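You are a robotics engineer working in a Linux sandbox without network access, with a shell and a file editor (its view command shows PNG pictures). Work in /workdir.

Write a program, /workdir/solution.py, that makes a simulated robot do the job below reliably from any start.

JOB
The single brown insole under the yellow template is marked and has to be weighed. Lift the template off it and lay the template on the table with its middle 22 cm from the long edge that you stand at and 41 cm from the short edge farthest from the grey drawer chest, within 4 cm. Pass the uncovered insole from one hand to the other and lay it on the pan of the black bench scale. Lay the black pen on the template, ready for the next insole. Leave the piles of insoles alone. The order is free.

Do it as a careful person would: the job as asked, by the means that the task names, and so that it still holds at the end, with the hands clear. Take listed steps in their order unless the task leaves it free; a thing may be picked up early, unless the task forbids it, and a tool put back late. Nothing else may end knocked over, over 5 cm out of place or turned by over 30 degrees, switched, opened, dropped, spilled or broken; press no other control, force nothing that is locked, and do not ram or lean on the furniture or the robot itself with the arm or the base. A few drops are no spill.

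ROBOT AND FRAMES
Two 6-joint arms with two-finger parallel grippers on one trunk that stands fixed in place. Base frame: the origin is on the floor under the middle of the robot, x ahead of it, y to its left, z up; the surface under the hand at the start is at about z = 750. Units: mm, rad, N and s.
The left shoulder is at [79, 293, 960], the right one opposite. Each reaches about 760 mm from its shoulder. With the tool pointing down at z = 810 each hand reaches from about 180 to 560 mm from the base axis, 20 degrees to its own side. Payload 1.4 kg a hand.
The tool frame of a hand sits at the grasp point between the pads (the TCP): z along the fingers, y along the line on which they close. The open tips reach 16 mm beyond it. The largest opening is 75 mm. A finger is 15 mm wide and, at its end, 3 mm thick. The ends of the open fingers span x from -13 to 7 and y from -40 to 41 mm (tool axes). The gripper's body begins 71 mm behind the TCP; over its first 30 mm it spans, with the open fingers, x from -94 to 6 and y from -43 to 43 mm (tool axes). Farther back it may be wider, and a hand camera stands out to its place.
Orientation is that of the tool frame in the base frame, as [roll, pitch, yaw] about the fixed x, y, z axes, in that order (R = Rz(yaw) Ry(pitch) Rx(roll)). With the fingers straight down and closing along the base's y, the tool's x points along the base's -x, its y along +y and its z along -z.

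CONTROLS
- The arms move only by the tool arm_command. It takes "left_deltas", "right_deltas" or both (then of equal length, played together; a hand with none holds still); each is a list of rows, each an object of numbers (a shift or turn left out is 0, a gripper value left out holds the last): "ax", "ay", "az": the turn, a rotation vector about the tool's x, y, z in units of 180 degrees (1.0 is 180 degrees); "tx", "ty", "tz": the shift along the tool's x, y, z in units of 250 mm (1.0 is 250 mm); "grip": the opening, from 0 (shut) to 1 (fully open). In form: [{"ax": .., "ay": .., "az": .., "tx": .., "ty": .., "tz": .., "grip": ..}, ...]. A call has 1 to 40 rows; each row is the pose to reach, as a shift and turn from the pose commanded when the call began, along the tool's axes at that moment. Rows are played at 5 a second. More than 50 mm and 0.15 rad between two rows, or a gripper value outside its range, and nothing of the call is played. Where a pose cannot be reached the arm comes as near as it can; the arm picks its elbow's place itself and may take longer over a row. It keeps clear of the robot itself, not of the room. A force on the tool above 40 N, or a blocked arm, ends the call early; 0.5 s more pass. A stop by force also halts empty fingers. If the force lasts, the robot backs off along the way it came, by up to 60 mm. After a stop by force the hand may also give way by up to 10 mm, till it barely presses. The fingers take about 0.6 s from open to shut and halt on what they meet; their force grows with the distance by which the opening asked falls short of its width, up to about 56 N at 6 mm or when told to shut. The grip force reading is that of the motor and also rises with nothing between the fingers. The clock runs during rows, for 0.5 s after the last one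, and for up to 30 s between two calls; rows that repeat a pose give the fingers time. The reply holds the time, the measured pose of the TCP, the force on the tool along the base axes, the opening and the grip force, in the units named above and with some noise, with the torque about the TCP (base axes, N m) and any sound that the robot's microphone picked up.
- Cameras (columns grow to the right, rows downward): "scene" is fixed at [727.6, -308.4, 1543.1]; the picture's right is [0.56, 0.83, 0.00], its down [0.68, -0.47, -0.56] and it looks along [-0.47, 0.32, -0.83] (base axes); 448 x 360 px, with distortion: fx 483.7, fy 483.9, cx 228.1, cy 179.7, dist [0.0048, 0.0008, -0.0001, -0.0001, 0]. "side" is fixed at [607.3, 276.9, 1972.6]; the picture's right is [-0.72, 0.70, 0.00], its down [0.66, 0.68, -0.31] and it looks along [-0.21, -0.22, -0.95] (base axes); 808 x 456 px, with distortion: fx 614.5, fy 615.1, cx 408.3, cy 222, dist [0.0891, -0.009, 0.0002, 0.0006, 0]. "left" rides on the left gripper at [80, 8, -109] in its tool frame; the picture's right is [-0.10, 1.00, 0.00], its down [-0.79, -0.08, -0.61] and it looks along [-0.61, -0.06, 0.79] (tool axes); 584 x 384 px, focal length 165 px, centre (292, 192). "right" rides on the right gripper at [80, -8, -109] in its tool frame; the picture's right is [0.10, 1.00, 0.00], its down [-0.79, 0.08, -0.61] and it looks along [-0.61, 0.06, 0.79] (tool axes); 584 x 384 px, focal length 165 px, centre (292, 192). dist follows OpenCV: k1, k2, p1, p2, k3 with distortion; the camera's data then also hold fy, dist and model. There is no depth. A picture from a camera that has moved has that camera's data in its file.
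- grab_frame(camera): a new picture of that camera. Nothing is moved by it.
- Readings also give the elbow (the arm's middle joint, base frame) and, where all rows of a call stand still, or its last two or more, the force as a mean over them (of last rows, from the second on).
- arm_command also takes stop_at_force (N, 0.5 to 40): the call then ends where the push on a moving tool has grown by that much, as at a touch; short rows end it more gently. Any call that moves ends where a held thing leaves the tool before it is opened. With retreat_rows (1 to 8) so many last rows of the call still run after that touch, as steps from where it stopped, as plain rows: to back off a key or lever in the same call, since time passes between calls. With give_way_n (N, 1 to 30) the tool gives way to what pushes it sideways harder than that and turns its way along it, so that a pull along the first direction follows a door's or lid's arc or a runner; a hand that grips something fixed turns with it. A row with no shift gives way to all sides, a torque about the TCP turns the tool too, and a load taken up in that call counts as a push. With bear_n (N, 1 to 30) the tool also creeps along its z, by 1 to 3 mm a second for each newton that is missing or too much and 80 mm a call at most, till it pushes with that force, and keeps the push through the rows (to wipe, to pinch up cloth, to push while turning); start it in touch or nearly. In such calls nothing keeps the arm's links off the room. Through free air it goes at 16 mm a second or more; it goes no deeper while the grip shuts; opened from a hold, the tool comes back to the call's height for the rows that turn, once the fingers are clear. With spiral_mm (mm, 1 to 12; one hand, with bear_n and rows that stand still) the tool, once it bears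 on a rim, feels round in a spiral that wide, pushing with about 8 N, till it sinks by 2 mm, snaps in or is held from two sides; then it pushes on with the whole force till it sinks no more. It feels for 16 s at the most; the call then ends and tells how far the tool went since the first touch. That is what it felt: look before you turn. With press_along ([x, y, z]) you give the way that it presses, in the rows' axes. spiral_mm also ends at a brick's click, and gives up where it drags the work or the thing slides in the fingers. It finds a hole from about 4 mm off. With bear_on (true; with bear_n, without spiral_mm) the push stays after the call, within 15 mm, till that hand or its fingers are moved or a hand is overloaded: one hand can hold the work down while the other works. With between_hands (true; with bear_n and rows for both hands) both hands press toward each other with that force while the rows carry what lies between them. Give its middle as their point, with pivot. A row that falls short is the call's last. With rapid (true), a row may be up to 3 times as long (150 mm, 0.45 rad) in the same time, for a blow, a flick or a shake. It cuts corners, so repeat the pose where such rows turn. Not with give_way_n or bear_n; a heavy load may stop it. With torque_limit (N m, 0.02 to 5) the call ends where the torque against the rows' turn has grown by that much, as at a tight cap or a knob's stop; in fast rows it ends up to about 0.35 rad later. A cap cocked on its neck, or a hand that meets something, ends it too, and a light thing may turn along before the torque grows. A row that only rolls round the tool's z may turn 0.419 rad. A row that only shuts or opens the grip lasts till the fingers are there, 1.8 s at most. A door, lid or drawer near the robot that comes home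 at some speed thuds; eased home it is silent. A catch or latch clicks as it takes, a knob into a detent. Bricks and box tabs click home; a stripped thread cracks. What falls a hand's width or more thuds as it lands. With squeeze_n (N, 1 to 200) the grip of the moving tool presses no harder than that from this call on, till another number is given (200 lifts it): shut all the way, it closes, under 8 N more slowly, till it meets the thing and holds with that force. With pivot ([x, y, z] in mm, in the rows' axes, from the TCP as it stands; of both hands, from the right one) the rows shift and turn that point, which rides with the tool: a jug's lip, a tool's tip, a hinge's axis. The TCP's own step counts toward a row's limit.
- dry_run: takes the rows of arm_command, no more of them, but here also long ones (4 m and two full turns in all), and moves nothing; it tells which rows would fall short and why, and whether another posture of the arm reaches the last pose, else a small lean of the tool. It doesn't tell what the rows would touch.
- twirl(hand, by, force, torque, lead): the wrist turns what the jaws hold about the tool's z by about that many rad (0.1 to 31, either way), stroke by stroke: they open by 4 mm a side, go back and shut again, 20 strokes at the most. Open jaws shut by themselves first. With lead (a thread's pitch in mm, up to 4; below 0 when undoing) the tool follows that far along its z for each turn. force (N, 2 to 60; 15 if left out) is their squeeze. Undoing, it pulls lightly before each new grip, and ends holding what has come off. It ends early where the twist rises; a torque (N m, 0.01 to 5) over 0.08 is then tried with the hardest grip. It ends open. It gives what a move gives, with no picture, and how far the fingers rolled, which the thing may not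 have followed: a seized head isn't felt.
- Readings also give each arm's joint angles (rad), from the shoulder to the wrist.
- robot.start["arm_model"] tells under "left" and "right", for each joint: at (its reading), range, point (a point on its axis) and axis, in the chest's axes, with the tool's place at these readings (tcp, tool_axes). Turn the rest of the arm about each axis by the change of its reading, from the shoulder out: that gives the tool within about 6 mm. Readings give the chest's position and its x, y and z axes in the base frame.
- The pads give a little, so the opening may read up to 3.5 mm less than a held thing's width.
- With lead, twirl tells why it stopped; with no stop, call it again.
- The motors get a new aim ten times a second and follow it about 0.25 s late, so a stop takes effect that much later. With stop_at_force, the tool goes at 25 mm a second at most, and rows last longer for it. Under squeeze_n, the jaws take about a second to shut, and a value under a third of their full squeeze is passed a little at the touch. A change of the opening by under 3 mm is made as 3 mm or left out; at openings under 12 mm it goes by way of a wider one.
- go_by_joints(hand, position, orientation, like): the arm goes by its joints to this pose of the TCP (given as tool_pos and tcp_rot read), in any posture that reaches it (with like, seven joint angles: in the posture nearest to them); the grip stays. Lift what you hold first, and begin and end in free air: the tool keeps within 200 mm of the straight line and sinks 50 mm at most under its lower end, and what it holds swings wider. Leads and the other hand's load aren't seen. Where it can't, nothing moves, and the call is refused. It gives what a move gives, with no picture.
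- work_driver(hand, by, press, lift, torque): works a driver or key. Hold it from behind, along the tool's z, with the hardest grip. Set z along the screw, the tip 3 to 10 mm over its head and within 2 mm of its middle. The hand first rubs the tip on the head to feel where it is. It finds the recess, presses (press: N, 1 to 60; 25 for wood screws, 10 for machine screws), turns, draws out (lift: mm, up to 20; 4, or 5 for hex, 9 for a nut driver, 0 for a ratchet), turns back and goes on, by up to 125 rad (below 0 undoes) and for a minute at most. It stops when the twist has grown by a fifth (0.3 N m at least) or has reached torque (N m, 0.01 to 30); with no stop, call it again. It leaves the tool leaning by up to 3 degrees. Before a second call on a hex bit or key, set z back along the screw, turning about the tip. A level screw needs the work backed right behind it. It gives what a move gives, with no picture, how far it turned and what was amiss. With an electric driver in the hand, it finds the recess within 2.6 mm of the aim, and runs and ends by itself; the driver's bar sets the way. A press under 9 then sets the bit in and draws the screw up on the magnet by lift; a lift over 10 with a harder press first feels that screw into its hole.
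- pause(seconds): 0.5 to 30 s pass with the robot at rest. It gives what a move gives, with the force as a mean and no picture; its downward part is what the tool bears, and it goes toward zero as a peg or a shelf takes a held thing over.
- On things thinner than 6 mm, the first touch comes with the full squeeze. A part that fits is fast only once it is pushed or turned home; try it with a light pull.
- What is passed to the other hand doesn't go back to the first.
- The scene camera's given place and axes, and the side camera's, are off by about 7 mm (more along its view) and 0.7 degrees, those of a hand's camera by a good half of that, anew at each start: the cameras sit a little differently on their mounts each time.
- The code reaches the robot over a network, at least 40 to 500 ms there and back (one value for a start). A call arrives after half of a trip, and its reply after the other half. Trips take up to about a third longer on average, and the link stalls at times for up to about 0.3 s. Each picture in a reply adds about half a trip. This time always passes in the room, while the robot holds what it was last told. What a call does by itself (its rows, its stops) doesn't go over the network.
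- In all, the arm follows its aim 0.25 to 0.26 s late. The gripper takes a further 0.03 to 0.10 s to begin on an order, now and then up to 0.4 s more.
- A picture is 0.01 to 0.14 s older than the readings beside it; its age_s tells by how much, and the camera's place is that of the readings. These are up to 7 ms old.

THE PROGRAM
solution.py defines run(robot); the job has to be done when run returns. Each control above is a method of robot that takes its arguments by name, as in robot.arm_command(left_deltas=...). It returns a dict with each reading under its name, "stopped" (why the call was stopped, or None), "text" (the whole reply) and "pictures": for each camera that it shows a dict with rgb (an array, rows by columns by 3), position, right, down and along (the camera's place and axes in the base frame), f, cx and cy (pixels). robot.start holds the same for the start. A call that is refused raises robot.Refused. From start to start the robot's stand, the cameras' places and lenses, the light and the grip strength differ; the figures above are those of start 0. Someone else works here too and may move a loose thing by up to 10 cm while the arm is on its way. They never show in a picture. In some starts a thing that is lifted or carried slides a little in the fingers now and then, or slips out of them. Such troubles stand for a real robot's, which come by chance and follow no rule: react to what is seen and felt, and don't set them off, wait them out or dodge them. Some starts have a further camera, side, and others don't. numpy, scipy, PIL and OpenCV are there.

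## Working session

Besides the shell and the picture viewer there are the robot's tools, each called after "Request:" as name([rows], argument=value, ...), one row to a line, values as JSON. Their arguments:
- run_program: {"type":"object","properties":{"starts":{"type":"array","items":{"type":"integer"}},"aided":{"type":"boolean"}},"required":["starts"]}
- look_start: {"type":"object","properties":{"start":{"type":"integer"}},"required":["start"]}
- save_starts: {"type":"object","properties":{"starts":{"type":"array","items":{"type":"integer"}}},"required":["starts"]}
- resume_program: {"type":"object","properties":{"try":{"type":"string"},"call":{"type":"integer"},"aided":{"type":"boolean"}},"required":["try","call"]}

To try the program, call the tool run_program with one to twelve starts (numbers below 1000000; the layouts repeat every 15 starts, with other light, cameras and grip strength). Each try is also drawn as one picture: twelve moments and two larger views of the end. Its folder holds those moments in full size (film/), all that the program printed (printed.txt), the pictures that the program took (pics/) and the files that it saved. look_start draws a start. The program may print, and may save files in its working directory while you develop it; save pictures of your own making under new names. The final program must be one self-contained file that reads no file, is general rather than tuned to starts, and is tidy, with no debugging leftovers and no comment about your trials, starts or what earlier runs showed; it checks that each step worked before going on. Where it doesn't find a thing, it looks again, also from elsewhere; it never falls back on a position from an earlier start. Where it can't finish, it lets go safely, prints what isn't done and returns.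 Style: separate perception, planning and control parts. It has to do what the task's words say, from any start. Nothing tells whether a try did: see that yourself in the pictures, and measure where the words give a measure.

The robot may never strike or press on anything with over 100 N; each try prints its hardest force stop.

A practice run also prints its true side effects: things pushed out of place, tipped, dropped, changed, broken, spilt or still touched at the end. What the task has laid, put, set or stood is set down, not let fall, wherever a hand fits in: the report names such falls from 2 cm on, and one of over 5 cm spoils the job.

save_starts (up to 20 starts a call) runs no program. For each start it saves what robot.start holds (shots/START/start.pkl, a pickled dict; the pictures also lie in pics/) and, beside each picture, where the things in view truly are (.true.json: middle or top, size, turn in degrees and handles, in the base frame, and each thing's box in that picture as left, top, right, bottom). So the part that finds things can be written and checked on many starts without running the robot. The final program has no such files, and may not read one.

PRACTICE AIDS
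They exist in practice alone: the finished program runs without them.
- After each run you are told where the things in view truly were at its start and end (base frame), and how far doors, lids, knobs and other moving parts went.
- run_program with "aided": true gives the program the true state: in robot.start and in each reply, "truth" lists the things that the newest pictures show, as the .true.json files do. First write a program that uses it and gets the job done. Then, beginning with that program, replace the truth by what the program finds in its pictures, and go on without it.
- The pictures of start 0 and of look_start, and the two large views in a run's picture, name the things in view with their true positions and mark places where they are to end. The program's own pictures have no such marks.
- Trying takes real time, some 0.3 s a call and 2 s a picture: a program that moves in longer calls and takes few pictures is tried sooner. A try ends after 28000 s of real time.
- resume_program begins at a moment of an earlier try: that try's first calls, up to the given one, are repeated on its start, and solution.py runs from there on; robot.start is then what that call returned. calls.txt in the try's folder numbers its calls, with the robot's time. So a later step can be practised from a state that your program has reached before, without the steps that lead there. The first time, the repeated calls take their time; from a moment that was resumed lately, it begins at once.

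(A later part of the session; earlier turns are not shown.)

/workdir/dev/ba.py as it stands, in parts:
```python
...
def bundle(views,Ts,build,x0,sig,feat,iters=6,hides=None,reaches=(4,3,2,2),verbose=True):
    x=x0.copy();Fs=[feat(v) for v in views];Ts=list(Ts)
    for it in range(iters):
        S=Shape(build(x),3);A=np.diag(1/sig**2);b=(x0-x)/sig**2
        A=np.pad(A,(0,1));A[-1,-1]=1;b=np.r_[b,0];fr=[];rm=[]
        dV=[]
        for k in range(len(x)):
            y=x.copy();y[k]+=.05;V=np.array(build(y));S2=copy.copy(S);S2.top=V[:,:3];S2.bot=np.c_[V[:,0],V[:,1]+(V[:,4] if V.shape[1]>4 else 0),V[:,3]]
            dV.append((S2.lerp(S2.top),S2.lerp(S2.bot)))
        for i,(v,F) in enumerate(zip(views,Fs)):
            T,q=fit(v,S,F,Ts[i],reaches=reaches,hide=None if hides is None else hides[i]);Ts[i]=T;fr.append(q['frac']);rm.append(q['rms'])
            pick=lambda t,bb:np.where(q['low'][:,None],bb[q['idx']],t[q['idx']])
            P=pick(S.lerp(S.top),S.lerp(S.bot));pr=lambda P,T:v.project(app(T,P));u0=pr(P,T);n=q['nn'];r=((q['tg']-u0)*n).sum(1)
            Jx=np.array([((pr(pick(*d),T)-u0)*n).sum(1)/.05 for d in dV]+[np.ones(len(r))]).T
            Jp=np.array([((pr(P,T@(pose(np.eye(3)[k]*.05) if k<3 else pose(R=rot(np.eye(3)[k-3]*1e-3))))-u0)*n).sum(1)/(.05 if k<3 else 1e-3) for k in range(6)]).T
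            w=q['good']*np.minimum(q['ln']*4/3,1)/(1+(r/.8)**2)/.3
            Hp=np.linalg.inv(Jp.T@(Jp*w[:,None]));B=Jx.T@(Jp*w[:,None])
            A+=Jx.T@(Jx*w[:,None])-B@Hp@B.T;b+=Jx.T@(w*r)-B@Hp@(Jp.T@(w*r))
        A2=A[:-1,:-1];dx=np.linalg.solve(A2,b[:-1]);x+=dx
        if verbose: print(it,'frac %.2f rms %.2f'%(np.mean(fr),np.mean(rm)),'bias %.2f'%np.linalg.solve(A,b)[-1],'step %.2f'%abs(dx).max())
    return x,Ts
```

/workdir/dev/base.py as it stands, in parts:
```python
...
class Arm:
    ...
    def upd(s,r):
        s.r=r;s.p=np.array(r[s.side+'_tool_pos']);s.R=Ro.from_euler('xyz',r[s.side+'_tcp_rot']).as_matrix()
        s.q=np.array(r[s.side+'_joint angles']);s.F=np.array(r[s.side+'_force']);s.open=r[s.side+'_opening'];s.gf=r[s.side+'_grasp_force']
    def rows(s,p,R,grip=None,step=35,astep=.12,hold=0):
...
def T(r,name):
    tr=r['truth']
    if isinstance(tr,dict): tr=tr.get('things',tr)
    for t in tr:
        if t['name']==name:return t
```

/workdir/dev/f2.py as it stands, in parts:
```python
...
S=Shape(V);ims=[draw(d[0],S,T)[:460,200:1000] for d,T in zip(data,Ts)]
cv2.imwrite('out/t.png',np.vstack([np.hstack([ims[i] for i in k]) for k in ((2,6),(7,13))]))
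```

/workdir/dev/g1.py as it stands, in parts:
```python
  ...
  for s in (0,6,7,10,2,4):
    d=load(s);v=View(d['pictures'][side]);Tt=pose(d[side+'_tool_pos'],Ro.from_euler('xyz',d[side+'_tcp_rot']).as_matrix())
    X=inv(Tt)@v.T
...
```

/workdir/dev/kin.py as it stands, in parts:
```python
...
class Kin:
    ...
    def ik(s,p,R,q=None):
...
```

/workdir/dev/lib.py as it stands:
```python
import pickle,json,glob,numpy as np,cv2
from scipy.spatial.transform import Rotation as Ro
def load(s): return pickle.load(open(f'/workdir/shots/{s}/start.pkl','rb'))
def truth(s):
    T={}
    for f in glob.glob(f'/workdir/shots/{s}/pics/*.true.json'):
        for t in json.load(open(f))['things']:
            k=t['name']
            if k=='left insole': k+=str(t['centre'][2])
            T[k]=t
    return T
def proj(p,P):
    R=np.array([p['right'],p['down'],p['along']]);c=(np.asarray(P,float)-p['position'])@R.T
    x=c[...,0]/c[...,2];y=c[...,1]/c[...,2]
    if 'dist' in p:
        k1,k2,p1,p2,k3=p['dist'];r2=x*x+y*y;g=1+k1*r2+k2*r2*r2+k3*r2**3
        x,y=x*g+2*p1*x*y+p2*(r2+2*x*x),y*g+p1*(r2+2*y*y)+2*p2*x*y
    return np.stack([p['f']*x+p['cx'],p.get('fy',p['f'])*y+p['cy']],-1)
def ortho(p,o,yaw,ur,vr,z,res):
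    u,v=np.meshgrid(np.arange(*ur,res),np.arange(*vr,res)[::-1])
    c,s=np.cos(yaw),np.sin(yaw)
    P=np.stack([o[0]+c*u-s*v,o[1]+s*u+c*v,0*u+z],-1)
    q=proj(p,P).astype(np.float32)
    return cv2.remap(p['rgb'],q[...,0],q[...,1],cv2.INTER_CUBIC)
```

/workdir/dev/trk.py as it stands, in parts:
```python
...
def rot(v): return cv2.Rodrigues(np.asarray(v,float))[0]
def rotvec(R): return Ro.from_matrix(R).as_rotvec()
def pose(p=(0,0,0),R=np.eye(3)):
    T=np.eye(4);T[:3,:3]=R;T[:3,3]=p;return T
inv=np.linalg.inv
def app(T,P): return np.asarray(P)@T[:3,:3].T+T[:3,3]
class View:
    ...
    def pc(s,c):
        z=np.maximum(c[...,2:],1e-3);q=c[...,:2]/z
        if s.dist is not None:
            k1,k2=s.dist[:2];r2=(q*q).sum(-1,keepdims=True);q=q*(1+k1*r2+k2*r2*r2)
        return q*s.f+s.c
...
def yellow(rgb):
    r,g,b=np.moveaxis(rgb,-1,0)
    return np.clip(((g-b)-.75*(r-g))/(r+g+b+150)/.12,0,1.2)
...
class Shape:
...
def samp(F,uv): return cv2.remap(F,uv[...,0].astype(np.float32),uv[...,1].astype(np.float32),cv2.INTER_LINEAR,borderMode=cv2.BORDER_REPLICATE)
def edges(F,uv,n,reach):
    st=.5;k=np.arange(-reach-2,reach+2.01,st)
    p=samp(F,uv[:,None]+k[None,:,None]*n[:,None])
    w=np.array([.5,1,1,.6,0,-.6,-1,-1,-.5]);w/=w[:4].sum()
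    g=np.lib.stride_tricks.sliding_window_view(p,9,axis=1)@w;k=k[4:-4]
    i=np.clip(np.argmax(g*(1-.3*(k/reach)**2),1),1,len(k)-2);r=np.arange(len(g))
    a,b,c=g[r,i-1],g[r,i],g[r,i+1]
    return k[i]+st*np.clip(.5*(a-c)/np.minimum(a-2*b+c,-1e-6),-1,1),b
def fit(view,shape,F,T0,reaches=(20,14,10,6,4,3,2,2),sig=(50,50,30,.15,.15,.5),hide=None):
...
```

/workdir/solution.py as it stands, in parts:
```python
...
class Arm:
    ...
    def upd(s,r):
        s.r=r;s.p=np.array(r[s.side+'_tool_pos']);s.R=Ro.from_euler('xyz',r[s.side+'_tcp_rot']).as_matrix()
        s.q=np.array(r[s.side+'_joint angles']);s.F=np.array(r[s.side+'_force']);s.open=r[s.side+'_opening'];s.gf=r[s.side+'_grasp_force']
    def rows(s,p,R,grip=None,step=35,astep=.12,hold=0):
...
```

```bash
cd /workdir; grep -E '^(dn|up|u\+|u-|pause)' runs/004_start3/printed.txt | sed 's/ open.*//; s/left t [0-9.]* //'
```

```text
dn cmd [459.2  27.9 806. ] err [ 0.4 -0.3 -1. ] rot [ 0.8  0.1 -0.3] F [ 3.9 -2.  -0.5]
dn cmd [459.2  27.9 802. ] err [ 0.6 -0.4  1.5] rot [ 0.6 -0.3 -0.3] F [ 1.3 -1.2  1. ]
dn cmd [459.2  27.9 798. ] err [ 1.4 -0.8  5.2] rot [ 0.4 -0.5 -0.3] F [ 0.5 -1.   0.6]
dn cmd [459.2  27.9 794. ] err [ 1.9 -1.1  5.8] rot [ 0.2 -0.7 -0.3] F [-2.3  0.8  2.1]
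pause [ 1.8 -1.   5.8]
up cmd [459.2  27.9 797. ] err [ 1.9 -0.9  2.9] rot [ 0.2 -0.7 -0.3] F [-0.4 -1.6  1.3]
up cmd [459.2  27.9 800. ] err [ 1.8 -0.7 -0.1] rot [ 0.3 -0.6 -0.3] F [-0.6 -0.6  0.5]
up cmd [459.2  27.9 803. ] err [-0.4  0.6 -3.8] rot [ 0.6 -0.1 -0.2] F [-1.7  0.5 -1.4]
up cmd [459.2  27.9 806. ] err [-2.3  1.6 -7.6] rot [ 0.9  0.4 -0.2] F [ 0.1 -0.3 -1.5]
up cmd [459.2  27.9 809. ] err [-2.8  2.1 -9.2] rot [ 1.   0.5 -0.3] F [-1.2  0.4 -1.8]
up cmd [459.2  27.9 812. ] err [-2.3  2.2 -8.2] rot [ 0.9  0.5 -0.3] F [ 0.  -0.3 -3. ]
u+ cmd [460.6  29.3 812. ] err [-3.   1.2 -7.9] rot [ 0.9  0.5 -0.2] F [-1.4 -0.4 -2.4]
u+ cmd [462.   30.8 812. ] err [-3.   0.3 -6.9] rot [ 0.9  0.5 -0. ] F [ 1.4 -0.5 -0.7]
u+ cmd [463.5  32.2 812. ] err [-3.3  0.7 -6.8] rot [0.8 0.5 0. ] F [-1.2  0.2 -2. ]
u+ cmd [464.9  33.6 812. ] err [-3.3  1.1 -6.7] rot [0.8 0.5 0. ] F [-2.  -0.2 -1.9]
u- cmd [463.5  32.2 812. ] err [-2.3  2.  -6.5] rot [0.8 0.5 0. ] F [-3.1  2.4 -1.9]
u- cmd [462.   30.8 812. ] err [-1.3  2.3 -6.4] rot [ 0.8  0.5 -0.1] F [ 0.7  0.3 -3.4]
u- cmd [460.6  29.3 812. ] err [-0.7  2.3 -5.8] rot [ 0.7  0.4 -0.2] F [ 2.6 -1.8 -1.3]
u- cmd [459.2  27.9 812. ] err [-0.3  2.  -5.7] rot [ 0.6  0.5 -0.4] F [ 2.6 -0.9 -1.5]
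```

```bash
cd /workdir/dev; cat > g2.py <<'E'
from trk import *
import pickle
L=pickle.load(open('../runs/004_start3/log.pkl','rb'))
ims=[]
for tag,cam,r in L[1:]:
    if tag==50:continue
    v=View(r['pictures'][cam]);sc=4;x0,y0=170,150
    im=cv2.resize((255*(v.rgb[y0:y0+130,x0:x0+250,::-1]/255)**.6).astype(np.uint8),None,fx=sc,fy=sc,interpolation=cv2.INTER_CUBIC)
    for k in range(0,250,10):
        cv2.line(im,(k*sc+2,0),(k*sc+2,6),(0,0,255))
        if k%20==0:cv2.putText(im,str(k+x0),(k*sc-8,18),0,.35,(0,0,255))
    for k in range(0,130,10): cv2.line(im,(0,k*sc+2),(6,k*sc+2),(0,0,255));cv2.putText(im,str(k+y0),(8,k*sc+5),0,.35,(0,0,255))
    ims.append(im)
cv2.imwrite('out/t.png',np.vstack([np.hstack(ims[i:i+2]) for i in range(0,4,2)]))
E
python3 g2.py
```

```text
(no output)
```

View /workdir/dev/out/t.png

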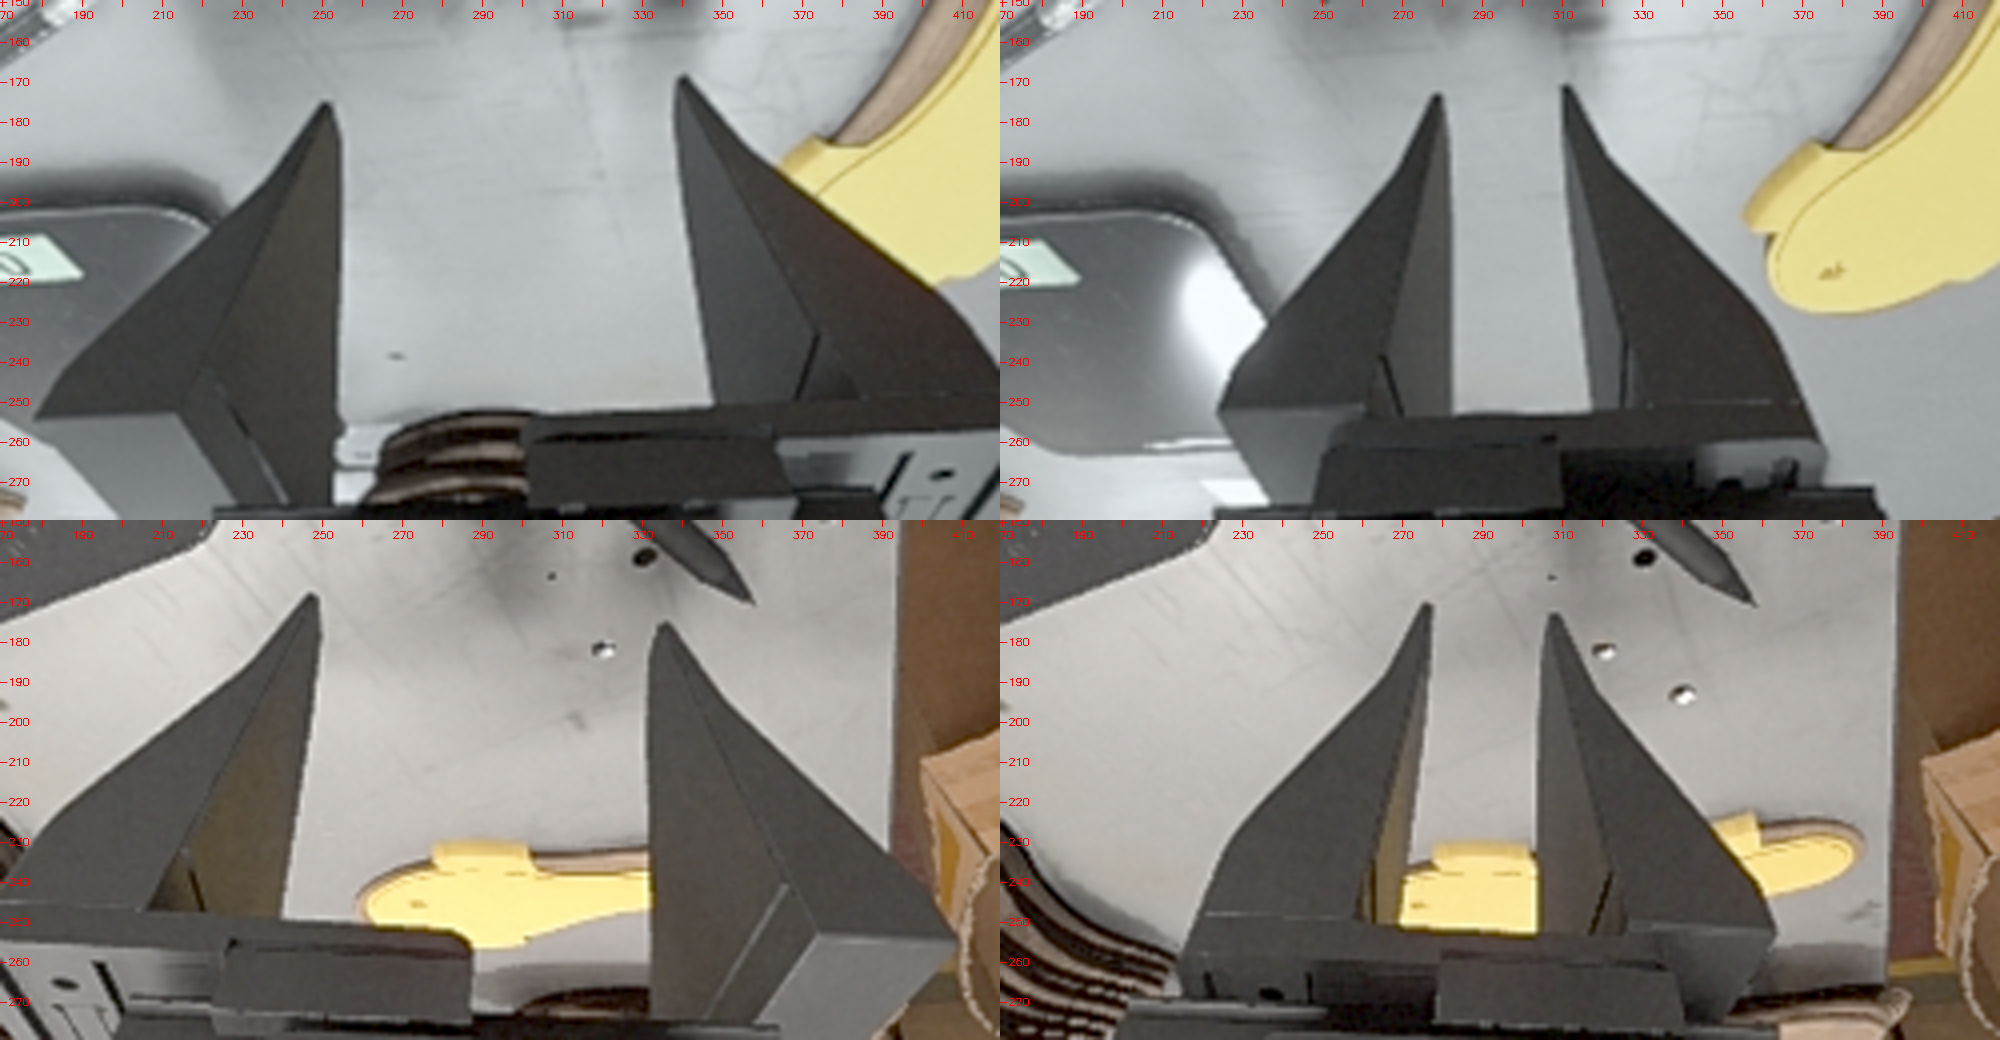

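Request:
save_starts(starts=[20,21,22,23,24,25,26,27,28,29,30,31,32,33,34,35,36,37,38,39])

```text
shots/20: start.pkl, pics/000_scene.true.json, pics/000_right.true.json, pics/000_left.true.json, pics/000_side.true.json
shots/21: start.pkl, pics/000_scene.true.json, pics/000_right.true.json, pics/000_left.true.json, pics/000_side.true.json
shots/22: start.pkl, pics/000_scene.true.json, pics/000_right.true.json, pics/000_left.true.json, pics/000_side.true.json
shots/23: start.pkl, pics/000_scene.true.json, pics/000_right.true.json, pics/000_left.true.json, pics/000_side.true.json
shots/24: start.pkl, pics/000_scene.true.json, pics/000_right.true.json, pics/000_left.true.json, pics/000_side.true.json
shots/25: start.pkl, pics/000_scene.true.json, pics/000_right.true.json, pics/000_left.true.json, pics/000_side.true.json
shots/26: start.pkl, pics/000_scene.true.json, pics/000_right.true.json, pics/000_left.true.json, pics/000_side.true.json
shots/27: start.pkl, pics/000_scene.true.json, pics/000_right.true.json, pics/000_left.true.json, pics/000_side.true.json
shots/28: start.pkl, pics/000_scene.true.json, pics/000_right.true.json, pics/000_left.true.json, pics/000_side.true.json
shots/29: start.pkl, pics/000_scene.true.json, pics/000_right.true.json, pics/000_left.true.json, pics/000_side.true.json
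shots/30: start.pkl, pics/000_scene.true.json, pics/000_right.true.json, pics/000_left.true.json, pics/000_side.true.json
shots/31: start.pkl, pics/000_scene.true.json, pics/000_right.true.json, pics/000_left.true.json, pics/000_side.true.json
shots/32: start.pkl, pics/000_scene.true.json, pics/000_right.true.json, pics/000_left.true.json, pics/000_side.true.json
shots/33: start.pkl, pics/000_scene.true.json, pics/000_right.true.json, pics/000_left.true.json, pics/000_side.true.json
shots/34: start.pkl, pics/000_scene.true.json, pics/000_right.true.json, pics/000_left.true.json, pics/000_side.true.json
shots/35: start.pkl, pics/000_scene.true.json, pics/000_right.true.json, pics/000_left.true.json, pics/000_side.true.json
shots/36: start.pkl, pics/000_scene.true.json, pics/000_right.true.json, pics/000_left.true.json, pics/000_side.true.json
shots/37: start.pkl, pics/000_scene.true.json, pics/000_right.true.json, pics/000_left.true.json, pics/000_side.true.json
shots/38: start.pkl, pics/000_scene.true.json, pics/000_right.true.json, pics/000_left.true.json, pics/000_side.true.json
shots/39: start.pkl, pics/000_scene.true.json, pics/000_right.true.json, pics/000_left.true.json, pics/000_side.true.json
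```

```bash
cd /workdir/dev; cat > fing.py <<'E'
from trk import *
def toolT(r,side): return pose(r[side+'_tool_pos'],Ro.from_euler('xyz',r[side+'_tcp_rot']).as_matrix())
NS=[12,3,1,6,12]
def fpoints(V,opening):
    P=[];D=[]
    for sg in (1,-1):
        W=(np.array(V)+[0,opening/2,0])*[1,sg,1]
        for a,b,n in zip(W,W[1:],NS):
            t=(np.arange(n)[:,None]+.5)/n;P.append(a+(b-a)*t);D.append(np.tile(sg*(b-a)/np.linalg.norm(b-a),(n,1)))
    return np.vstack(P),np.vstack(D)
def dark(rgb): return -np.log(rgb.max(-1)+20)
def mount(X,x): return pose(X[:3,3]+x[:3],rot(x[3:6])@X[:3,:3])
def fproj(v,X,V,o):
    P,D=fpoints(V,o);Xi=inv(X);uv=v.pc(app(Xi,P));d=v.pc(app(Xi,P+.3*D))-uv;d/=np.linalg.norm(d,axis=1)[:,None]
    return uv,np.c_[d[:,1],-d[:,0]]
def coarse(v,X,V,o,F):
    F=cv2.GaussianBlur(F,(0,0),1);best=[]
    g=np.stack(np.meshgrid(np.arange(-14,14.1,1),np.arange(-14,14.1,1)),-1).reshape(-1,1,2)
    for a in np.arange(-15,15.1,3):
        x=np.r_[X[:3,2]*a,0,0,0];uv,n=fproj(v,mount(X,x),V,o)
        s=np.clip(samp(F,uv-1.5*n+g)-samp(F,uv+1.5*n+g),-.1,.3).mean(1);i=s.argmax()
        best.append((s[i],x+np.r_[-X[:3,:2]@g[i,0]*135/165,0,0,0]))
    return max(best,key=lambda b:b[0])
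E
cat > g3.py <<'E'
from fing import *
from lib import load
import pickle
groups=[]
L=pickle.load(open('../runs/004_start3/log.pkl','rb'))
XN={}
for side in ('left','right'):
    Xs=[inv(toolT(load(s),side))@View(load(s)['pictures'][side]).T for s in range(40)]
    XN[side]=pose(np.mean([X[:3,3] for X in Xs],0),Ro.from_matrix([X[:3,:3] for X in Xs]).mean().as_matrix());print(np.array2string(XN[side],precision=4),np.std([X[:3,3] for X in Xs],0))
    groups.append((side,[(View(r['pictures'][c]),r['reading'][c+'_opening']) for t,c,r in L[1:] if c==side]))
L=pickle.load(open('../runs/002_start4/log.pkl','rb'))
groups.append(('left',[(View(r['pictures'][c]),{'g50':50,'g30':30}.get(t,75)) for t,c,r in L[1:] if c=='left' and t!='g0']))
for s in range(40):
    for side in ('left','right'): groups.append((side,[(View(load(s)['pictures'][side]),75)]))
v=groups[0][1][0][0];X=XN['left']
def bp(u,y):
    d=X[:3,:3]@np.r_[(np.array(u)-v.c)/v.f,1];return X[:3,3]+d*(y+37.5-X[1,3])/d[1]-[0,37.5,0]
V=np.array([bp((347,240),0),bp((338,179),0),bp((339,168.5),0),bp((341.5,168),2),bp((357,186),10),bp((400,220),25)]);print(V)
xs=[];Fs=[[dark(v.rgb) for v,o in g] for s,g in groups]
for (side,g),F in zip(groups,Fs): xs.append(coarse(g[0][0],XN[side],V,g[0][1],F[0])[1])
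sg=np.array([4,4,4,.005,.005,.005]);V0=V.copy();sv=np.full((6,3),10.);sv[:2,1]=.3;sv=sv.ravel()
for it,reach in enumerate((4,4,3,3,2,2,2,2,2,2)):
    A=np.diag(sv**-2);b=(V0-V).ravel()/sv**2;st=[];fr=[]
    for (side,g),F,x in zip(groups,Fs,xs):
        JV=[];Jx=[];R=[];Wt=[]
        for (v,o),f in zip(g,F):
            uv,n=fproj(v,mount(XN[side],x),V,o);d,s=edges(f,uv,n,reach)
            JV.append(np.array([((fproj(v,mount(XN[side],x),V+.01*e.reshape(6,3),o)[0]-uv)*n).sum(1)/.01 for e in np.eye(18)]).T)
            Jx.append(np.array([((fproj(v,mount(XN[side],x+1e-3*e*sg),V,o)[0]-uv)*n).sum(1)/1e-3/(e@sg) for e in np.eye(6)]).T)
            R.append(d);Wt.append((s>.15)/(1+(d/.7)**2)/.2)
        JV,Jx,R,Wt=np.vstack(JV),np.vstack(Jx),np.concatenate(R),np.concatenate(Wt);fr.append(np.mean((abs(R)<.8)&(Wt>0)))
        Hp=inv(Jx.T@(Jx*Wt[:,None])+np.diag(sg**-2.));B=JV.T@(Jx*Wt[:,None]);bx=Jx.T@(Wt*R)-x/sg**2
        st.append((Hp,B,bx))
        if fr[-1]>.4 or it<3: A+=JV.T@(JV*Wt[:,None])-B@Hp@B.T;b+=JV.T@(Wt*R)-B@Hp@bx
    dV=np.linalg.solve(A,b);V=V+dV.reshape(6,3)
    xs=[x+Hp@(bx-B.T@dV) for x,(Hp,B,bx) in zip(xs,st)]
    print(it,np.round(np.mean(fr),2),np.round(abs(dV).max(),2))
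print(V);xs=np.array(xs);fr=np.array(fr);print(np.array2string(fr,precision=1));k=fr>.6;print(k.sum(),xs[k,:3].mean(0),xs[k,:3].std(0),np.degrees(xs[k,3:].std(0)),abs(xs[k,:3]).max(0));print(xs[:3,:3])
pickle.dump((V,XN),open('out/fing.pkl','wb'))
E
python3 g3.py
```

```text
[[  -0.0976   -0.7869   -0.6093   80.224 ]
 [   0.9952   -0.0773   -0.0596    7.8691]
 [  -0.0002   -0.6122    0.7907 -109.1865]
 [   0.        0.        0.        1.    ]] [0.6 0.6 0.4]
[[   0.0973   -0.7869   -0.6093   80.1319]
 [   0.9953    0.0769    0.0596   -7.8009]
 [  -0.       -0.6122    0.7907 -109.2037]
 [   0.        0.        0.        1.    ]] [0.5 0.6 0.2]
[[-22.3   0.  -37.5]
 [  4.8   0.    0.2]
 [ 14.4   0.    0. ]
 [ 14.4   2.    0.6]
 [  7.3  10.  -14.1]
 [  4.2  25.  -44.8]]
0 0.39 14.03
1 0.73 9.09
2 0.8 13.76
3 0.82 6.28
4 0.81 1.63
5 0.82 2.23
6 0.82 3.27
7 0.82 1.43
8 0.82 4.03
9 0.82 4.69
[[-31.3   0.6 -17.5]
 [ -5.1  -0.2  13.9]
 [  6.4   0.7  15.4]
 [  4.8   2.8  18.6]
 [  5.5   7.7 -11.5]
 [  6.6  21.1 -46.3]]
[1.  1.  0.9 1.  0.9 0.9 0.9 0.5 0.8 0.9 1.  0.3 0.9 1.  0.9 0.6 0.9 0.6 1.  1.  0.9 0.3 1.  0.4 0.8 0.3 1.  1.  0.8 0.9 0.9 0.7 1.  0.6 0.9 0.7 0.8 0.3 0.9 0.9 1.  0.9 0.9 0.9 0.9 0.4 0.9 0.9 0.8
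 0.3 0.9 1.  0.9 0.4 0.9 1.  1.  0.9 0.9 0.9 0.9 0.9 0.9 1.  0.9 0.9 0.8 0.4 0.9 0.9 1.  0.9 0.9 0.9 1.  0.9 0.9 0.6 0.8 1.  0.8 0.6 0.9]
71 [ 0.1 -0.5 -0.3] [3.4 2.1 3.6] [0.2 0.2 0.1] [8.  4.9 8.7]
[[-1.  -2.5  0.1]
 [ 0.1 -0.  -1.3]
 [-0.1 -2.7 -4.2]]
```

```bash
cd /workdir/dev; python3 - <<'E'
import numpy as np,pickle
V=np.load('out/tpl.npy');Vf,XN=pickle.load(open('out/fing.pkl','rb'))
open('data.py','w').write('import numpy as np\nTPLV=np.array(%s)\nFING=np.array(%s)\n'%(V.round(1).tolist(),Vf.round(1).tolist()))
from fing import *
L=pickle.load(open('../runs/003_start0/log.pkl','rb'))
for t,c,r in L[1:8]:
    X=inv(toolT(r['reading'],'left'))@View(r['pictures']['left']).T;print(X[:3,3],np.degrees(rotvec(X[:3,:3]@XN['left'][:3,:3].T)))
E
cat > srv.py <<'E'
XN={s:pose([80.2,7.85*k,-109.2],Ro.from_matrix([[-.0975*k,-.7869,-.6093],[.9952,-.0771*k,-.0596*k],[0,-.6122,.7907]]).as_matrix()) for s,k in (('left',1),('right',-1))}
def toolR(head,tilt):
    return rot([0,0,np.radians(head)])@rot([0,-np.radians(tilt),0])@np.diag([-1.,1,-1])
TIP=np.array([6,0,16.])
def graspT(x,y,z,tilt,head=0):
    R=toolR(head,tilt);return pose(np.array([x,y,z])-R@TIP,R)
LOG=[]
class Hand:
    def __init__(s,robot,side):
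        s.robot=robot;s.side=side;s.upd(robot.start);s.X=XN[side]
    def upd(s,r):
        s.r=r;s.T=toolT(r,s.side);s.F=np.array(r[s.side+'_force']);s.open=r[s.side+'_opening'];s.gf=r[s.side+'_grasp_force']
    def go(s,T,grip=None,step=35,hold=0,tag='',**kw):
        D=inv(s.T)@T;d=D[:3,3];rv=rotvec(D[:3,:3])
        n=max(1,int(np.ceil(max(np.linalg.norm(d)/step,np.linalg.norm(rv)/.12))));rows=[]
        for i in list(range(1,n+1))+[n]*hold:
            row=dict(zip(('tx','ty','tz','ax','ay','az'),map(float,np.r_[d*i/n/250,rv*i/n/np.pi])))
            if grip is not None:row['grip']=grip/75
            rows.append(row)
        r=s.robot.arm_command(**{s.side+'_deltas':rows},**kw);s.upd(r)
        if tag or r['stopped']: print(tag,'p',s.T[:3,3],'err',s.T[:3,3]-T[:3,3],'F',s.F,'open',s.open,s.gf,r['stopped'] or '')
        return r
    def settle(s,T,tol=1.5,n=4,**kw):
        for i in range(n):
            s.go(T,**kw)
            if np.linalg.norm((s.T@TIPH-T@TIPH)[:3])<tol:break
    def shift(s,d,**kw): return s.go(pose(s.T[:3,3]+d,s.T[:3,:3]),**kw)
    def grip(s,g,**kw): return s.go(s.T,grip=g,**kw)
    def look(s,tag=''):
        r=s.robot.grab_frame(camera=s.side);v=View(r['pictures'][s.side]);v.read=v.T@inv(XN[s.side]);v.open=s.open;v.side=s.side;v.T=v.read@s.X
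        s.truth=r.get('truth');LOG.append((tag,s.side,r['pictures'][s.side],s.r,s.X,s.truth));return v
    def calib(s,v):
        F=dark(v.rgb);X0=XN[s.side];x=coarse(v,X0,FING,v.open,F)[1];sg=np.array([5,5,5,.003,.003,.003])
        for reach in (4,3,2,2):
            uv,n=fproj(v,mount(X0,x),FING,v.open);d,st=edges(F,uv,n,reach)
            J=np.array([((fproj(v,mount(X0,x+1e-3*e*sg),FING,v.open)[0]-uv)*n).sum(1)/1e-3/(e@sg) for e in np.eye(6)]).T
            w=(st>.15)/(1+(d/.7)**2)/.2
            x=x+np.linalg.solve(J.T@(J*w[:,None])+np.diag(sg**-2.),J.T@(w*d)-x/sg**2)
        print('mount',x[:3],np.degrees(x[3:]),'frac %.2f'%np.mean((abs(d)<.8)&(st>.15)));s.X=mount(X0,x);v.T=v.read@s.X
    def hide(s,v):
        m=np.zeros(v.rgb.shape[:2],np.uint8)
        for sg in (1,-1):
            W=(np.vstack([FING,[[6,35,-71],[-60,0,-60]]])+[0,v.open/2,0])*[1,sg,1];cv2.fillPoly(m,[np.round(v.pc(app(inv(s.X),W))).astype(np.int32)],1)
        m[245:,170:420]=1
        return cv2.dilate(m,np.ones((5,5))).astype(np.float32)
    def touch(s,maxd=25,step=3,tag=''):
        stuck=0;T0=s.T.copy()
        for i in range(int(maxd/step)+6):
            z=s.T[2,3];s.shift([0,0,-step],tag=tag)
            stuck=stuck+1 if z-s.T[2,3]<.3*step else 0
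            if stuck>=2 or T0[2,3]-s.T[2,3]>maxd:break
TIPH=np.r_[TIP,1]
def TR(tr,name):
    for t in tr or []:
        if t['name']==name:return t
def pt(tr,*names):
    for n in names:
        t=TR(tr,n)
        if t:print('   TRUE',n[-9:],t['centre'],t['yaw'],t['tilt'],t['foot_top_z'])
def desc(M): return '%s rpy %s'%(M[:3,3],np.degrees(Ro.from_matrix(M[:3,:3]).as_euler('xyz')))
def save(): pickle.dump(LOG,open('log.pkl','wb'))
E
cat > e4.py <<'E'
def run(robot):
  try:
    t=TR(robot.start['truth'],'left marking template');c=np.array(t['centre']);S=Shape(TPLV)
    O=pose(c+[0,0,1.3],rot([0,0,np.radians(t['yaw'])])@rot([.05,0,0]))
    L=Hand(robot,'left');R=Hand(robot,'right');R.go(pose([300,-350,1000],R.T[:3,:3]))
    L.go(O@graspT(-60,2,130,35));L.go(O@graspT(-22,2,80,35))
    v=L.look('hover');L.calib(v)
    def see(tag,**kw):
        nonlocal O
        v=L.look(tag);O,q=fit(v,S,yellow(v.rgb),O,hide=L.hide(v),**kw)
        print(tag,'frac %.2f'%q['frac'],'tip in obj',desc(inv(O)@v.read@pose(TIP,toolR(0,35).T)),'obj',desc(O))
    see('h80',reaches=(30,20,20,14,10,6,4,3,2,2))
    L.settle(O@graspT(-22,2,35,35),tol=3,grip=48);see('h35')
    L.settle(O@graspT(-22,2,12,35));see('h12')
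    L.settle(O@graspT(-22,2,8,35),tol=1);see('h8')
    L.touch(tag='touch',step=2.5);see('touch')
    L.shift([0,0,4],tag='relief')
    L.grip(0,squeeze_n=20,hold=2,tag='close');see('closed');pt(L.truth,'left marking template','right insole')
    M=inv(L.T)@O
    L.shift([0,0,45],step=10,tag='lift');O=L.T@M;see('lifted');pt(L.truth,'left marking template','right insole')
    G=pose(c+[-34,-155,0],rot([0,0,-np.pi/4]))
    M=inv(L.T)@O
    L.settle(pose([0,0,40])@G@inv(M),tol=4);O=L.T@M;see('carried');pt(L.truth,'left marking template','right insole')
    L.settle(pose([0,0,8])@G@inv(M),tol=3);L.touch(tag='touch');O=L.T@M;see('down');pt(L.truth,'left marking template')
    L.shift([0,0,4]);L.grip(48,hold=1);L.shift([0,0,70]);see('released');pt(L.truth,'left marking template','right insole')
    L.grip(75)
    # insole views
    K=Kin(robot.start,'left');c=np.array(TR(robot.start['truth'],'right insole')['centre']);ax=np.array([1,-1,0])/2**.5
    for head,tilt,along,h in [(-45,20,-40,130),(-45,20,-10,90),(-45,35,-25,100),(-45,35,-25,60),(-45,35,-25,35),(-45,35,-80,35),(-45,15,30,60),
        (-10,20,0,70),(10,25,0,70),(45,20,-50,70),(45,20,40,70),(45,35,0,60),(45,35,-50,40),(-45,20,0,120),(-80,20,0,70),(-110,20,0,80),(-110,25,-40,70),(-45,20,0,140)]:
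        T=pose(c+along*ax+[0,0,h],toolR(head,tilt));q,e=K.ik(T[:3,3],T[:3,:3],np.array(L.r['left_joint angles'])[K.k])
        if e>1: print('skip',head,tilt,e);continue
        L.go(T,hold=1);L.look('ins')
  finally: save()
E
cat > mk.sh <<'E'
#!/bin/bash
cd /workdir/dev; (echo "import pickle"; cat trk.py fing.py kin.py data.py srv.py "$@" | grep -v '^from trk') > ../solution.py
E
chmod +x mk.sh; ./mk.sh e4.py
```

```text
[  80.5    8.1 -109.8] [-0.   0.  -0.1]
[  80.4    8.  -109.6] [-0.1  0.  -0.1]
[  80.6    8.  -110. ] [-0.1  0.  -0.1]
[  80.5    8.1 -109.8] [-0.1  0.1 -0.1]
[  80.3    7.8 -109.3] [-0.1 -0.  -0.2]
[  79.7    8.2 -109.5] [-0.   0.  -0.2]
[  79.7    8.6 -109.3] [-0.  -0.  -0.1]
```

Request:
run_program(starts=[0], aided=true)

```text
start 0: the program ran to its end; ended at 72 s after 83 calls; force stops 0; side effects: none; picture: runs/006_start0/film.png
truly, at the start (base frame, mm): left marking template middle [501.0, 98.0, 759.0], turned -45.0 degrees; table marking spot top [481.0, -85.0, 750.0], turned -135.0 degrees; right insole middle [510.0, 99.0, 756.0], turned -45.0 degrees; bench scale pan top [380.0, -225.0, 768.0], turned -135.0 degrees; pen middle [305.0, -11.0, 755.0], turned -108.0 degrees; bench scale tare button middle [268.0, -190.0, 769.0], slid to -0.0 (shut 0.0, open 2.0); left insole middle [611.0, 197.0, 791.0], turned -45.0 degrees; left insole middle [608.0, 202.0, 785.0], turned -45.0 degrees; bench scale middle [368.0, -212.0, 759.0], turned -135.0 degrees; left insole middle [619.0, 214.0, 780.0], turned -47.0 degrees; left insole middle [624.0, 230.0, 774.0], turned -49.0 degrees; left insole middle [629.0, 243.0, 767.0], turned -51.0 degrees; left insole middle [633.0, 253.0, 761.0], turned -51.0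 degrees; left insole middle [636.0, 262.0, 755.0], turned -52.0 degrees; paper slip middle [541.0, -272.0, 751.0], its own corners [[532.0, -228.0, 750.0], [497.0, -264.0, 750.0], [549.0, -316.0, 750.0], [585.0, -281.0, 750.0]], 100% lying open; marked left insole middle [273.0, -479.0, 805.0], turned 136.0 degrees
truly, at the end (base frame, mm): left marking template middle [491.0, 104.0, 760.0], turned -49.0 degrees; table marking spot top [481.0, -85.0, 750.0], turned -135.0 degrees; right insole middle [510.0, 99.0, 756.0], turned -45.0 degrees; bench scale pan top [380.0, -225.0, 768.0], turned -135.0 degrees; pen middle [305.0, -11.0, 755.0], turned -108.0 degrees; left insole middle [611.0, 197.0, 791.0], turned -45.0 degrees; left insole middle [608.0, 202.0, 785.0], turned -45.0 degrees; left insole middle [619.0, 214.0, 780.0], turned -47.0 degrees; left insole middle [624.0, 230.0, 774.0], turned -49.0 degrees; left insole middle [629.0, 243.0, 767.0], turned -51.0 degrees; marked left insole middle [275.0, -495.0, 824.0], turned 131.0 degrees; marked left insole middle [273.0, -489.0, 818.0], turned 132.0 degrees; marked left insole middle [273.0, -479.0, 805.0], turned 136.0 degrees; marked left insole middle [279.0, -492.0, 812.0], turned 132.0 degrees; left insole middle [633.0, 253.0, 761.0], turned -51.0 degrees; marked left insole middle [285.0, -487.0, 799.0], turned 135.0 degrees
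truly, parts that move: bench scale tare button slides from 0 (shut) to 2 (open) mm: -0 at the start, -0 to -0 on the way, -0 at the end
9 tip in obj [-21.8   1.9   1.4] rpy [-0.  -0.4  3. ] obj [501.8  93.5 764.1] rpy [  2.1  -3.2 -49.5]
   TRUE  template [501.0, 97.0, 759.0] -48.0 3 [749.0, 769.0]
   TRUE ht insole [511.0, 100.0, 756.0] -46.0 0 [750.0, 761.0]
lift p [480.6 117.  811.9] err [ -4.2   3.2 -13.3] F [-2.9  0.1  1.8] open 4.7 0.1 stopped in row 5 (left hand): the held thing left the tool; the commanded pose is now the measured one
lifted frac 0.30 tip in obj [-15.8  -2.6   9.2] rpy [  3.3 -10.4   0.3] obj [495.3 104.9 784.6] rpy [ -2.3   8.2 -47.2]
   TRUE  template [491.0, 103.0, 760.0] -48.0 3 [751.0, 770.0]
   TRUE ht insole [510.0, 99.0, 756.0] -45.0 0 [750.0, 761.0]
  return _methods._mean(a, axis=axis, dtype=dtype,
  ret = ret.dtype.type(ret / rcount)
carried frac 0.00 tip in obj [-15.9  -2.    9.1] rpy [  3.2 -10.4   0.2] obj [466.5 -57.2 798.3] rpy [ -0.2   0.  -45. ]
   TRUE  template [491.0, 103.0, 760.0] -48.0 3 [751.0, 770.0]
   TRUE ht insole [510.0, 99.0, 756.0] -45.0 0 [750.0, 761.0]
touch p [448.8 -43.4 787.3] err [ 0.  -0.3  0.7] F [0.2 0.9 2.2] open 0.0 25.5 
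touch p [448.6 -43.2 784.2] err [-0.2  0.2 -0.1] F [-0.6  0.7  2. ] open 0.0 25.1 
touch p [448.7 -43.5 781.5] err [ 0.1 -0.3  0.3] F [-1.   0.4  1.9] open 0.0 25.4 
touch p [448.2 -44.2 779. ] err [-0.5 -0.7  0.5] F [-1.3  1.6  3.4] open 0.0 26.0 
touch p [448.6 -43.5 775.6] err [ 0.4  0.7 -0.4] F [0.  0.8 1.2] open 0.0 26.3 
touch p [448.9 -43.3 772.6] err [0.3 0.2 0. ] F [ 0.  -0.4  3. ] open 0.0 25.9 
touch p [449.1 -43.6 771.4] err [ 0.2 -0.3  1.8] F [ 0.2 -0.4  2. ] open 0.0 26.3 
touch p [449.7 -43.  770.9] err [0.6 0.6 2.5] F [-0.7  1.6  5.6] open 0.0 25.2 
touch p [449.3 -43.5 770.6] err [-0.4 -0.5  2.7] F [-2.8  3.1  6.5] open 0.0 26.1 
down frac 0.00 tip in obj [-15.9  -2.1   9.2] rpy [  3.2 -10.4   0.3] obj [467.9 -56.9 746.5] rpy [  0.   -0.3 -44.7]
   TRUE  template [491.0, 103.0, 760.0] -48.0 3 [751.0, 770.0]
released frac 0.00 tip in obj [-21.8   0.4  61.6] rpy [ 3.4 -9.   0.5] obj [467.9 -56.9 746.5] rpy [  0.   -0.3 -44.7]
   TRUE  template [491.0, 103.0, 760.0] -48.0 3 [751.0, 770.0]
   TRUE ht insole [510.0, 99.0, 756.0] -45.0 0 [750.0, 761.0]
```

```bash
cd /workdir; head -22 runs/006_start0/printed.txt; cat > dev/vl.py <<'E'
import sys,pickle,cv2,numpy as np
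# vl.py run cols scale x0 y0 x1 y1 idx...
run,cols,sc=sys.argv[1],int(sys.argv[2]),float(sys.argv[3]);x0,y0,x1,y1=map(int,sys.argv[4:8])
L=pickle.load(open(f'/workdir/runs/{run}/log.pkl','rb'));ims=[]
for a in sys.argv[8:]:
    i=int(a) if a.lstrip('-').isdigit() else [k for k,l in enumerate(L) if l[0]==a][0]
    im=cv2.resize(L[i][2]['rgb'][y0:y1,x0:x1,::-1],None,fx=sc,fy=sc,interpolation=cv2.INTER_CUBIC);cv2.putText(im,f'{i} {L[i][0]}',(4,14),0,.5,(0,255,0));ims.append(im)
while len(ims)%cols: ims.append(ims[0]*0)
cv2.imwrite('/workdir/dev/out/t.png',np.vstack([np.hstack(ims[i:i+cols]) for i in range(0,len(ims),cols)]))
E
python3 dev/vl.py 006_start0 2 3 170 70 420 230 h8 touch closed lifted
```

```text
mount [-1.3 -0.5  1.3] [-0.2  0.1  0.1] frac 0.75
h80 frac 0.98 tip in obj [-27.9   4.9  81.5] rpy [0.8 2.6 1.2] obj [503.   91.2 765.4] rpy [  2.1  -3.1 -46.5]
h35 frac 0.99 tip in obj [-19.7  -1.1  35.8] rpy [ 0.1 -0.1  0.1] obj [503.9  94.9 764.3] rpy [  1.9  -3.2 -46.3]
h12 frac 0.99 tip in obj [-22.4   3.2  11.2] rpy [-0.1  0.1  0.2] obj [502.6  94.9 764.2] rpy [  2.1  -3.1 -46.3]
h8 frac 0.98 tip in obj [-21.9   3.5   8. ] rpy [-0.1 -0.2  0.1] obj [502.1  94.  764.5] rpy [  2.2  -3.1 -46.4]
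touch p [485.1 115.6 785.1] err [0.1 0.4 0.2] F [ 0.1 -0.1  2. ] open 48.0 0.0 
touch p [485.1 115.7 782.8] err [0.  0.1 0.2] F [-0.1  0.5  2.4] open 48.0 0.1 
touch p [485.  115.8 780.6] err [-0.1  0.1  0.3] F [-2.8  0.9  2.9] open 48.0 0.0 
touch p [485.  115.4 780.3] err [ 0.  -0.4  2.2] F [-0.5  0.5  3.4] open 48.0 0.0 
touch p [485.1 115.4 779.8] err [0.1 0.  2. ] F [-1.6  0.2  4.4] open 48.0 0.0 
touch frac 1.00 tip in obj [-22.1   3.    1.6] rpy [ 0.  -0.2  0. ] obj [502.4  94.6 763.3] rpy [  2.   -3.2 -46.3]
relief p [485.3 115.6 780.2] err [ 0.2  0.2 -3.6] F [1.  0.1 2.5] open 48.0 0.0 
close p [484.8 113.8 780.2] err [-0.5 -1.8  0. ] F [-2.9  1.1  1.7] open 34.1 16.4 
closed frac 0.99 tip in obj [-21.8   1.9   1.4] rpy [-0.  -0.4  3. ] obj [501.8  93.5 764.1] rpy [  2.1  -3.2 -49.5]
   TRUE  template [501.0, 97.0, 759.0] -48.0 3 [749.0, 769.0]
   TRUE ht insole [511.0, 100.0, 756.0] -46.0 0 [750.0, 761.0]
lift p [480.6 117.  811.9] err [ -4.2   3.2 -13.3] F [-2.9  0.1  1.8] open 4.7 0.1 stopped in row 5 (left hand): the held thing left the tool; the commanded pose is now the measured one
lifted frac 0.30 tip in obj [-15.8  -2.6   9.2] rpy [  3.3 -10.4   0.3] obj [495.3 104.9 784.6] rpy [ -2.3   8.2 -47.2]
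   TRUE  template [491.0, 103.0, 760.0] -48.0 3 [751.0, 770.0]
   TRUE ht insole [510.0, 99.0, 756.0] -45.0 0 [750.0, 761.0]
numpy/_core/fromnumeric.py:3860: RuntimeWarning: Mean of empty slice.
  return _methods._mean(a, axis=axis, dtype=dtype,
```

View /workdir/dev/out/t.png

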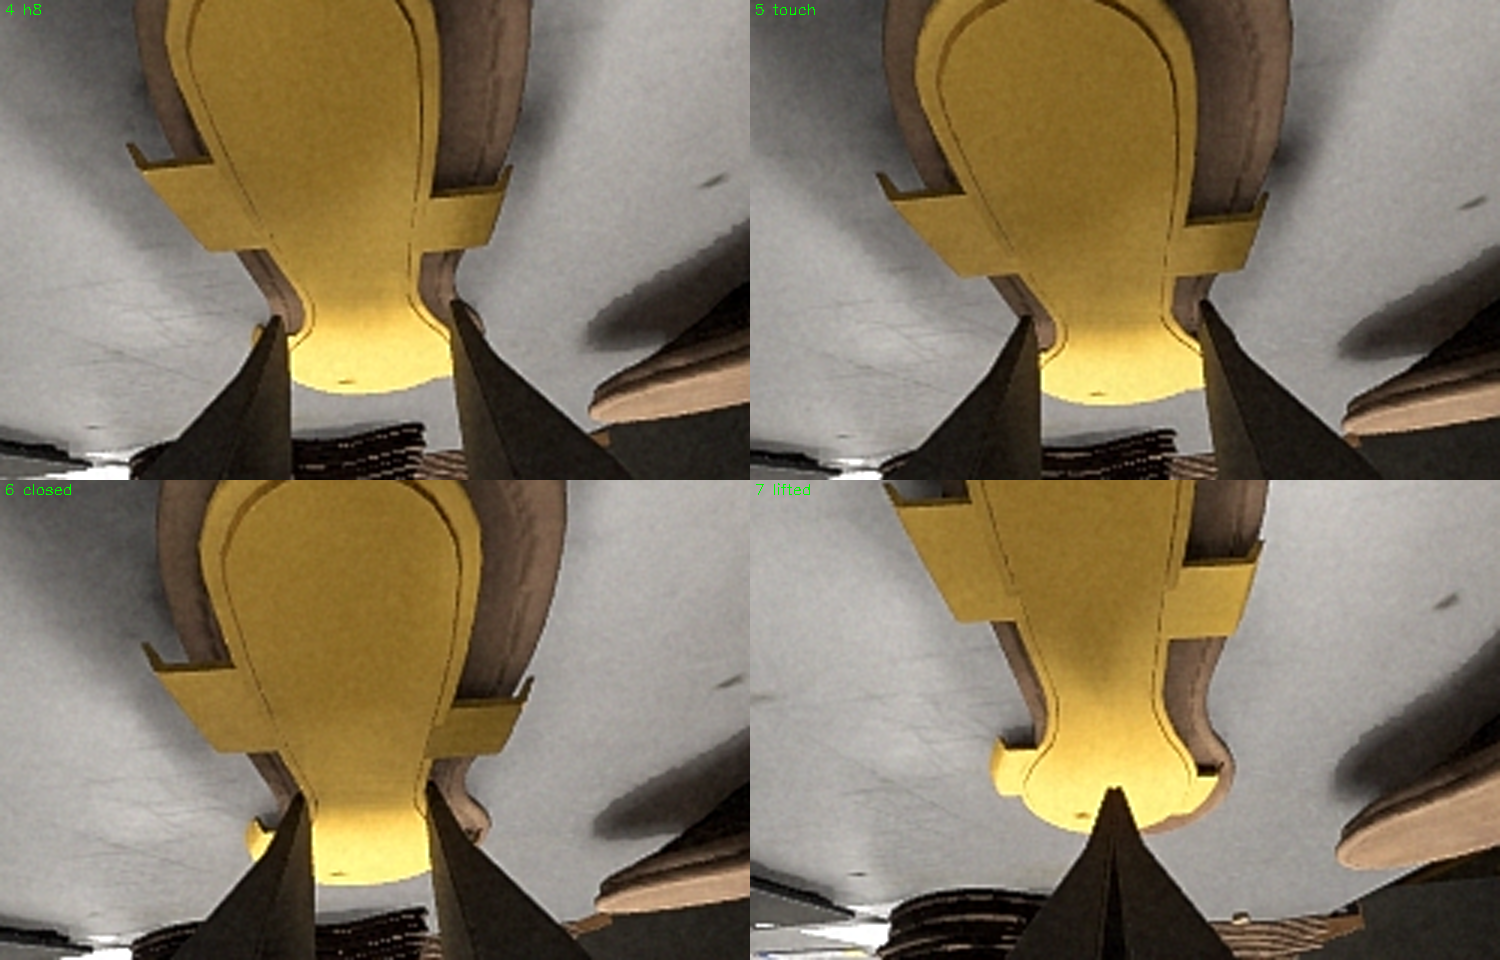

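```bash
cd /workdir/dev; cat > e5.py <<'E'
def run(robot):
  try:
    t=TR(robot.start['truth'],'left marking template');c=np.array(t['centre']);S=Shape(TPLV)
    O=pose(c+[0,0,1.3],rot([0,0,np.radians(t['yaw'])])@rot([.05,0,0]))
    L=Hand(robot,'left');R=Hand(robot,'right');R.go(pose([300,-350,1000],R.T[:3,:3]))
    L.go(O@graspT(-60,2,130,35));L.go(O@graspT(-22,2,80,35))
    v=L.look('hover');L.calib(v)
    def see(tag,tilt=35,pr=True,**kw):
        nonlocal O
        v=L.look(tag);O,q=fit(v,S,yellow(v.rgb),O,hide=L.hide(v),**kw)
        if pr:print(tag,'frac %.2f'%q['frac'],'tip in obj',desc(inv(O)@v.read@pose(TIP,toolR(0,tilt).T)),'readz %.1f'%app(v.read,TIP)[2])
    see('h80',pr=False,reaches=(30,20,20,14,10,6,4,3,2,2))
    for x,y,o,tilt in [(-22,2,0,35),(40,0,0,35),(-22,2,41,35),(-22,2,72,35),(-8,2,44,35),(3,2,50,35),(-90,1.5,46,35),(-22,2,0,20),(-22,2,41,20),(-22,2,0,5),(-22,2,41,5)]:
        L.settle(O@graspT(x,y,35,tilt),tol=4,grip=o);see('a',tilt,False)
        L.settle(O@graspT(x,y,12,tilt));see('b',tilt,False)
        L.settle(O@graspT(x,y,8,tilt),tol=.8)
        L.touch(step=2.5);see(f'x{x} o{o} t{tilt}',tilt)
        L.shift([0,0,45])
  finally: save()
E
./mk.sh e5.py
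```

```text
(no output)
```

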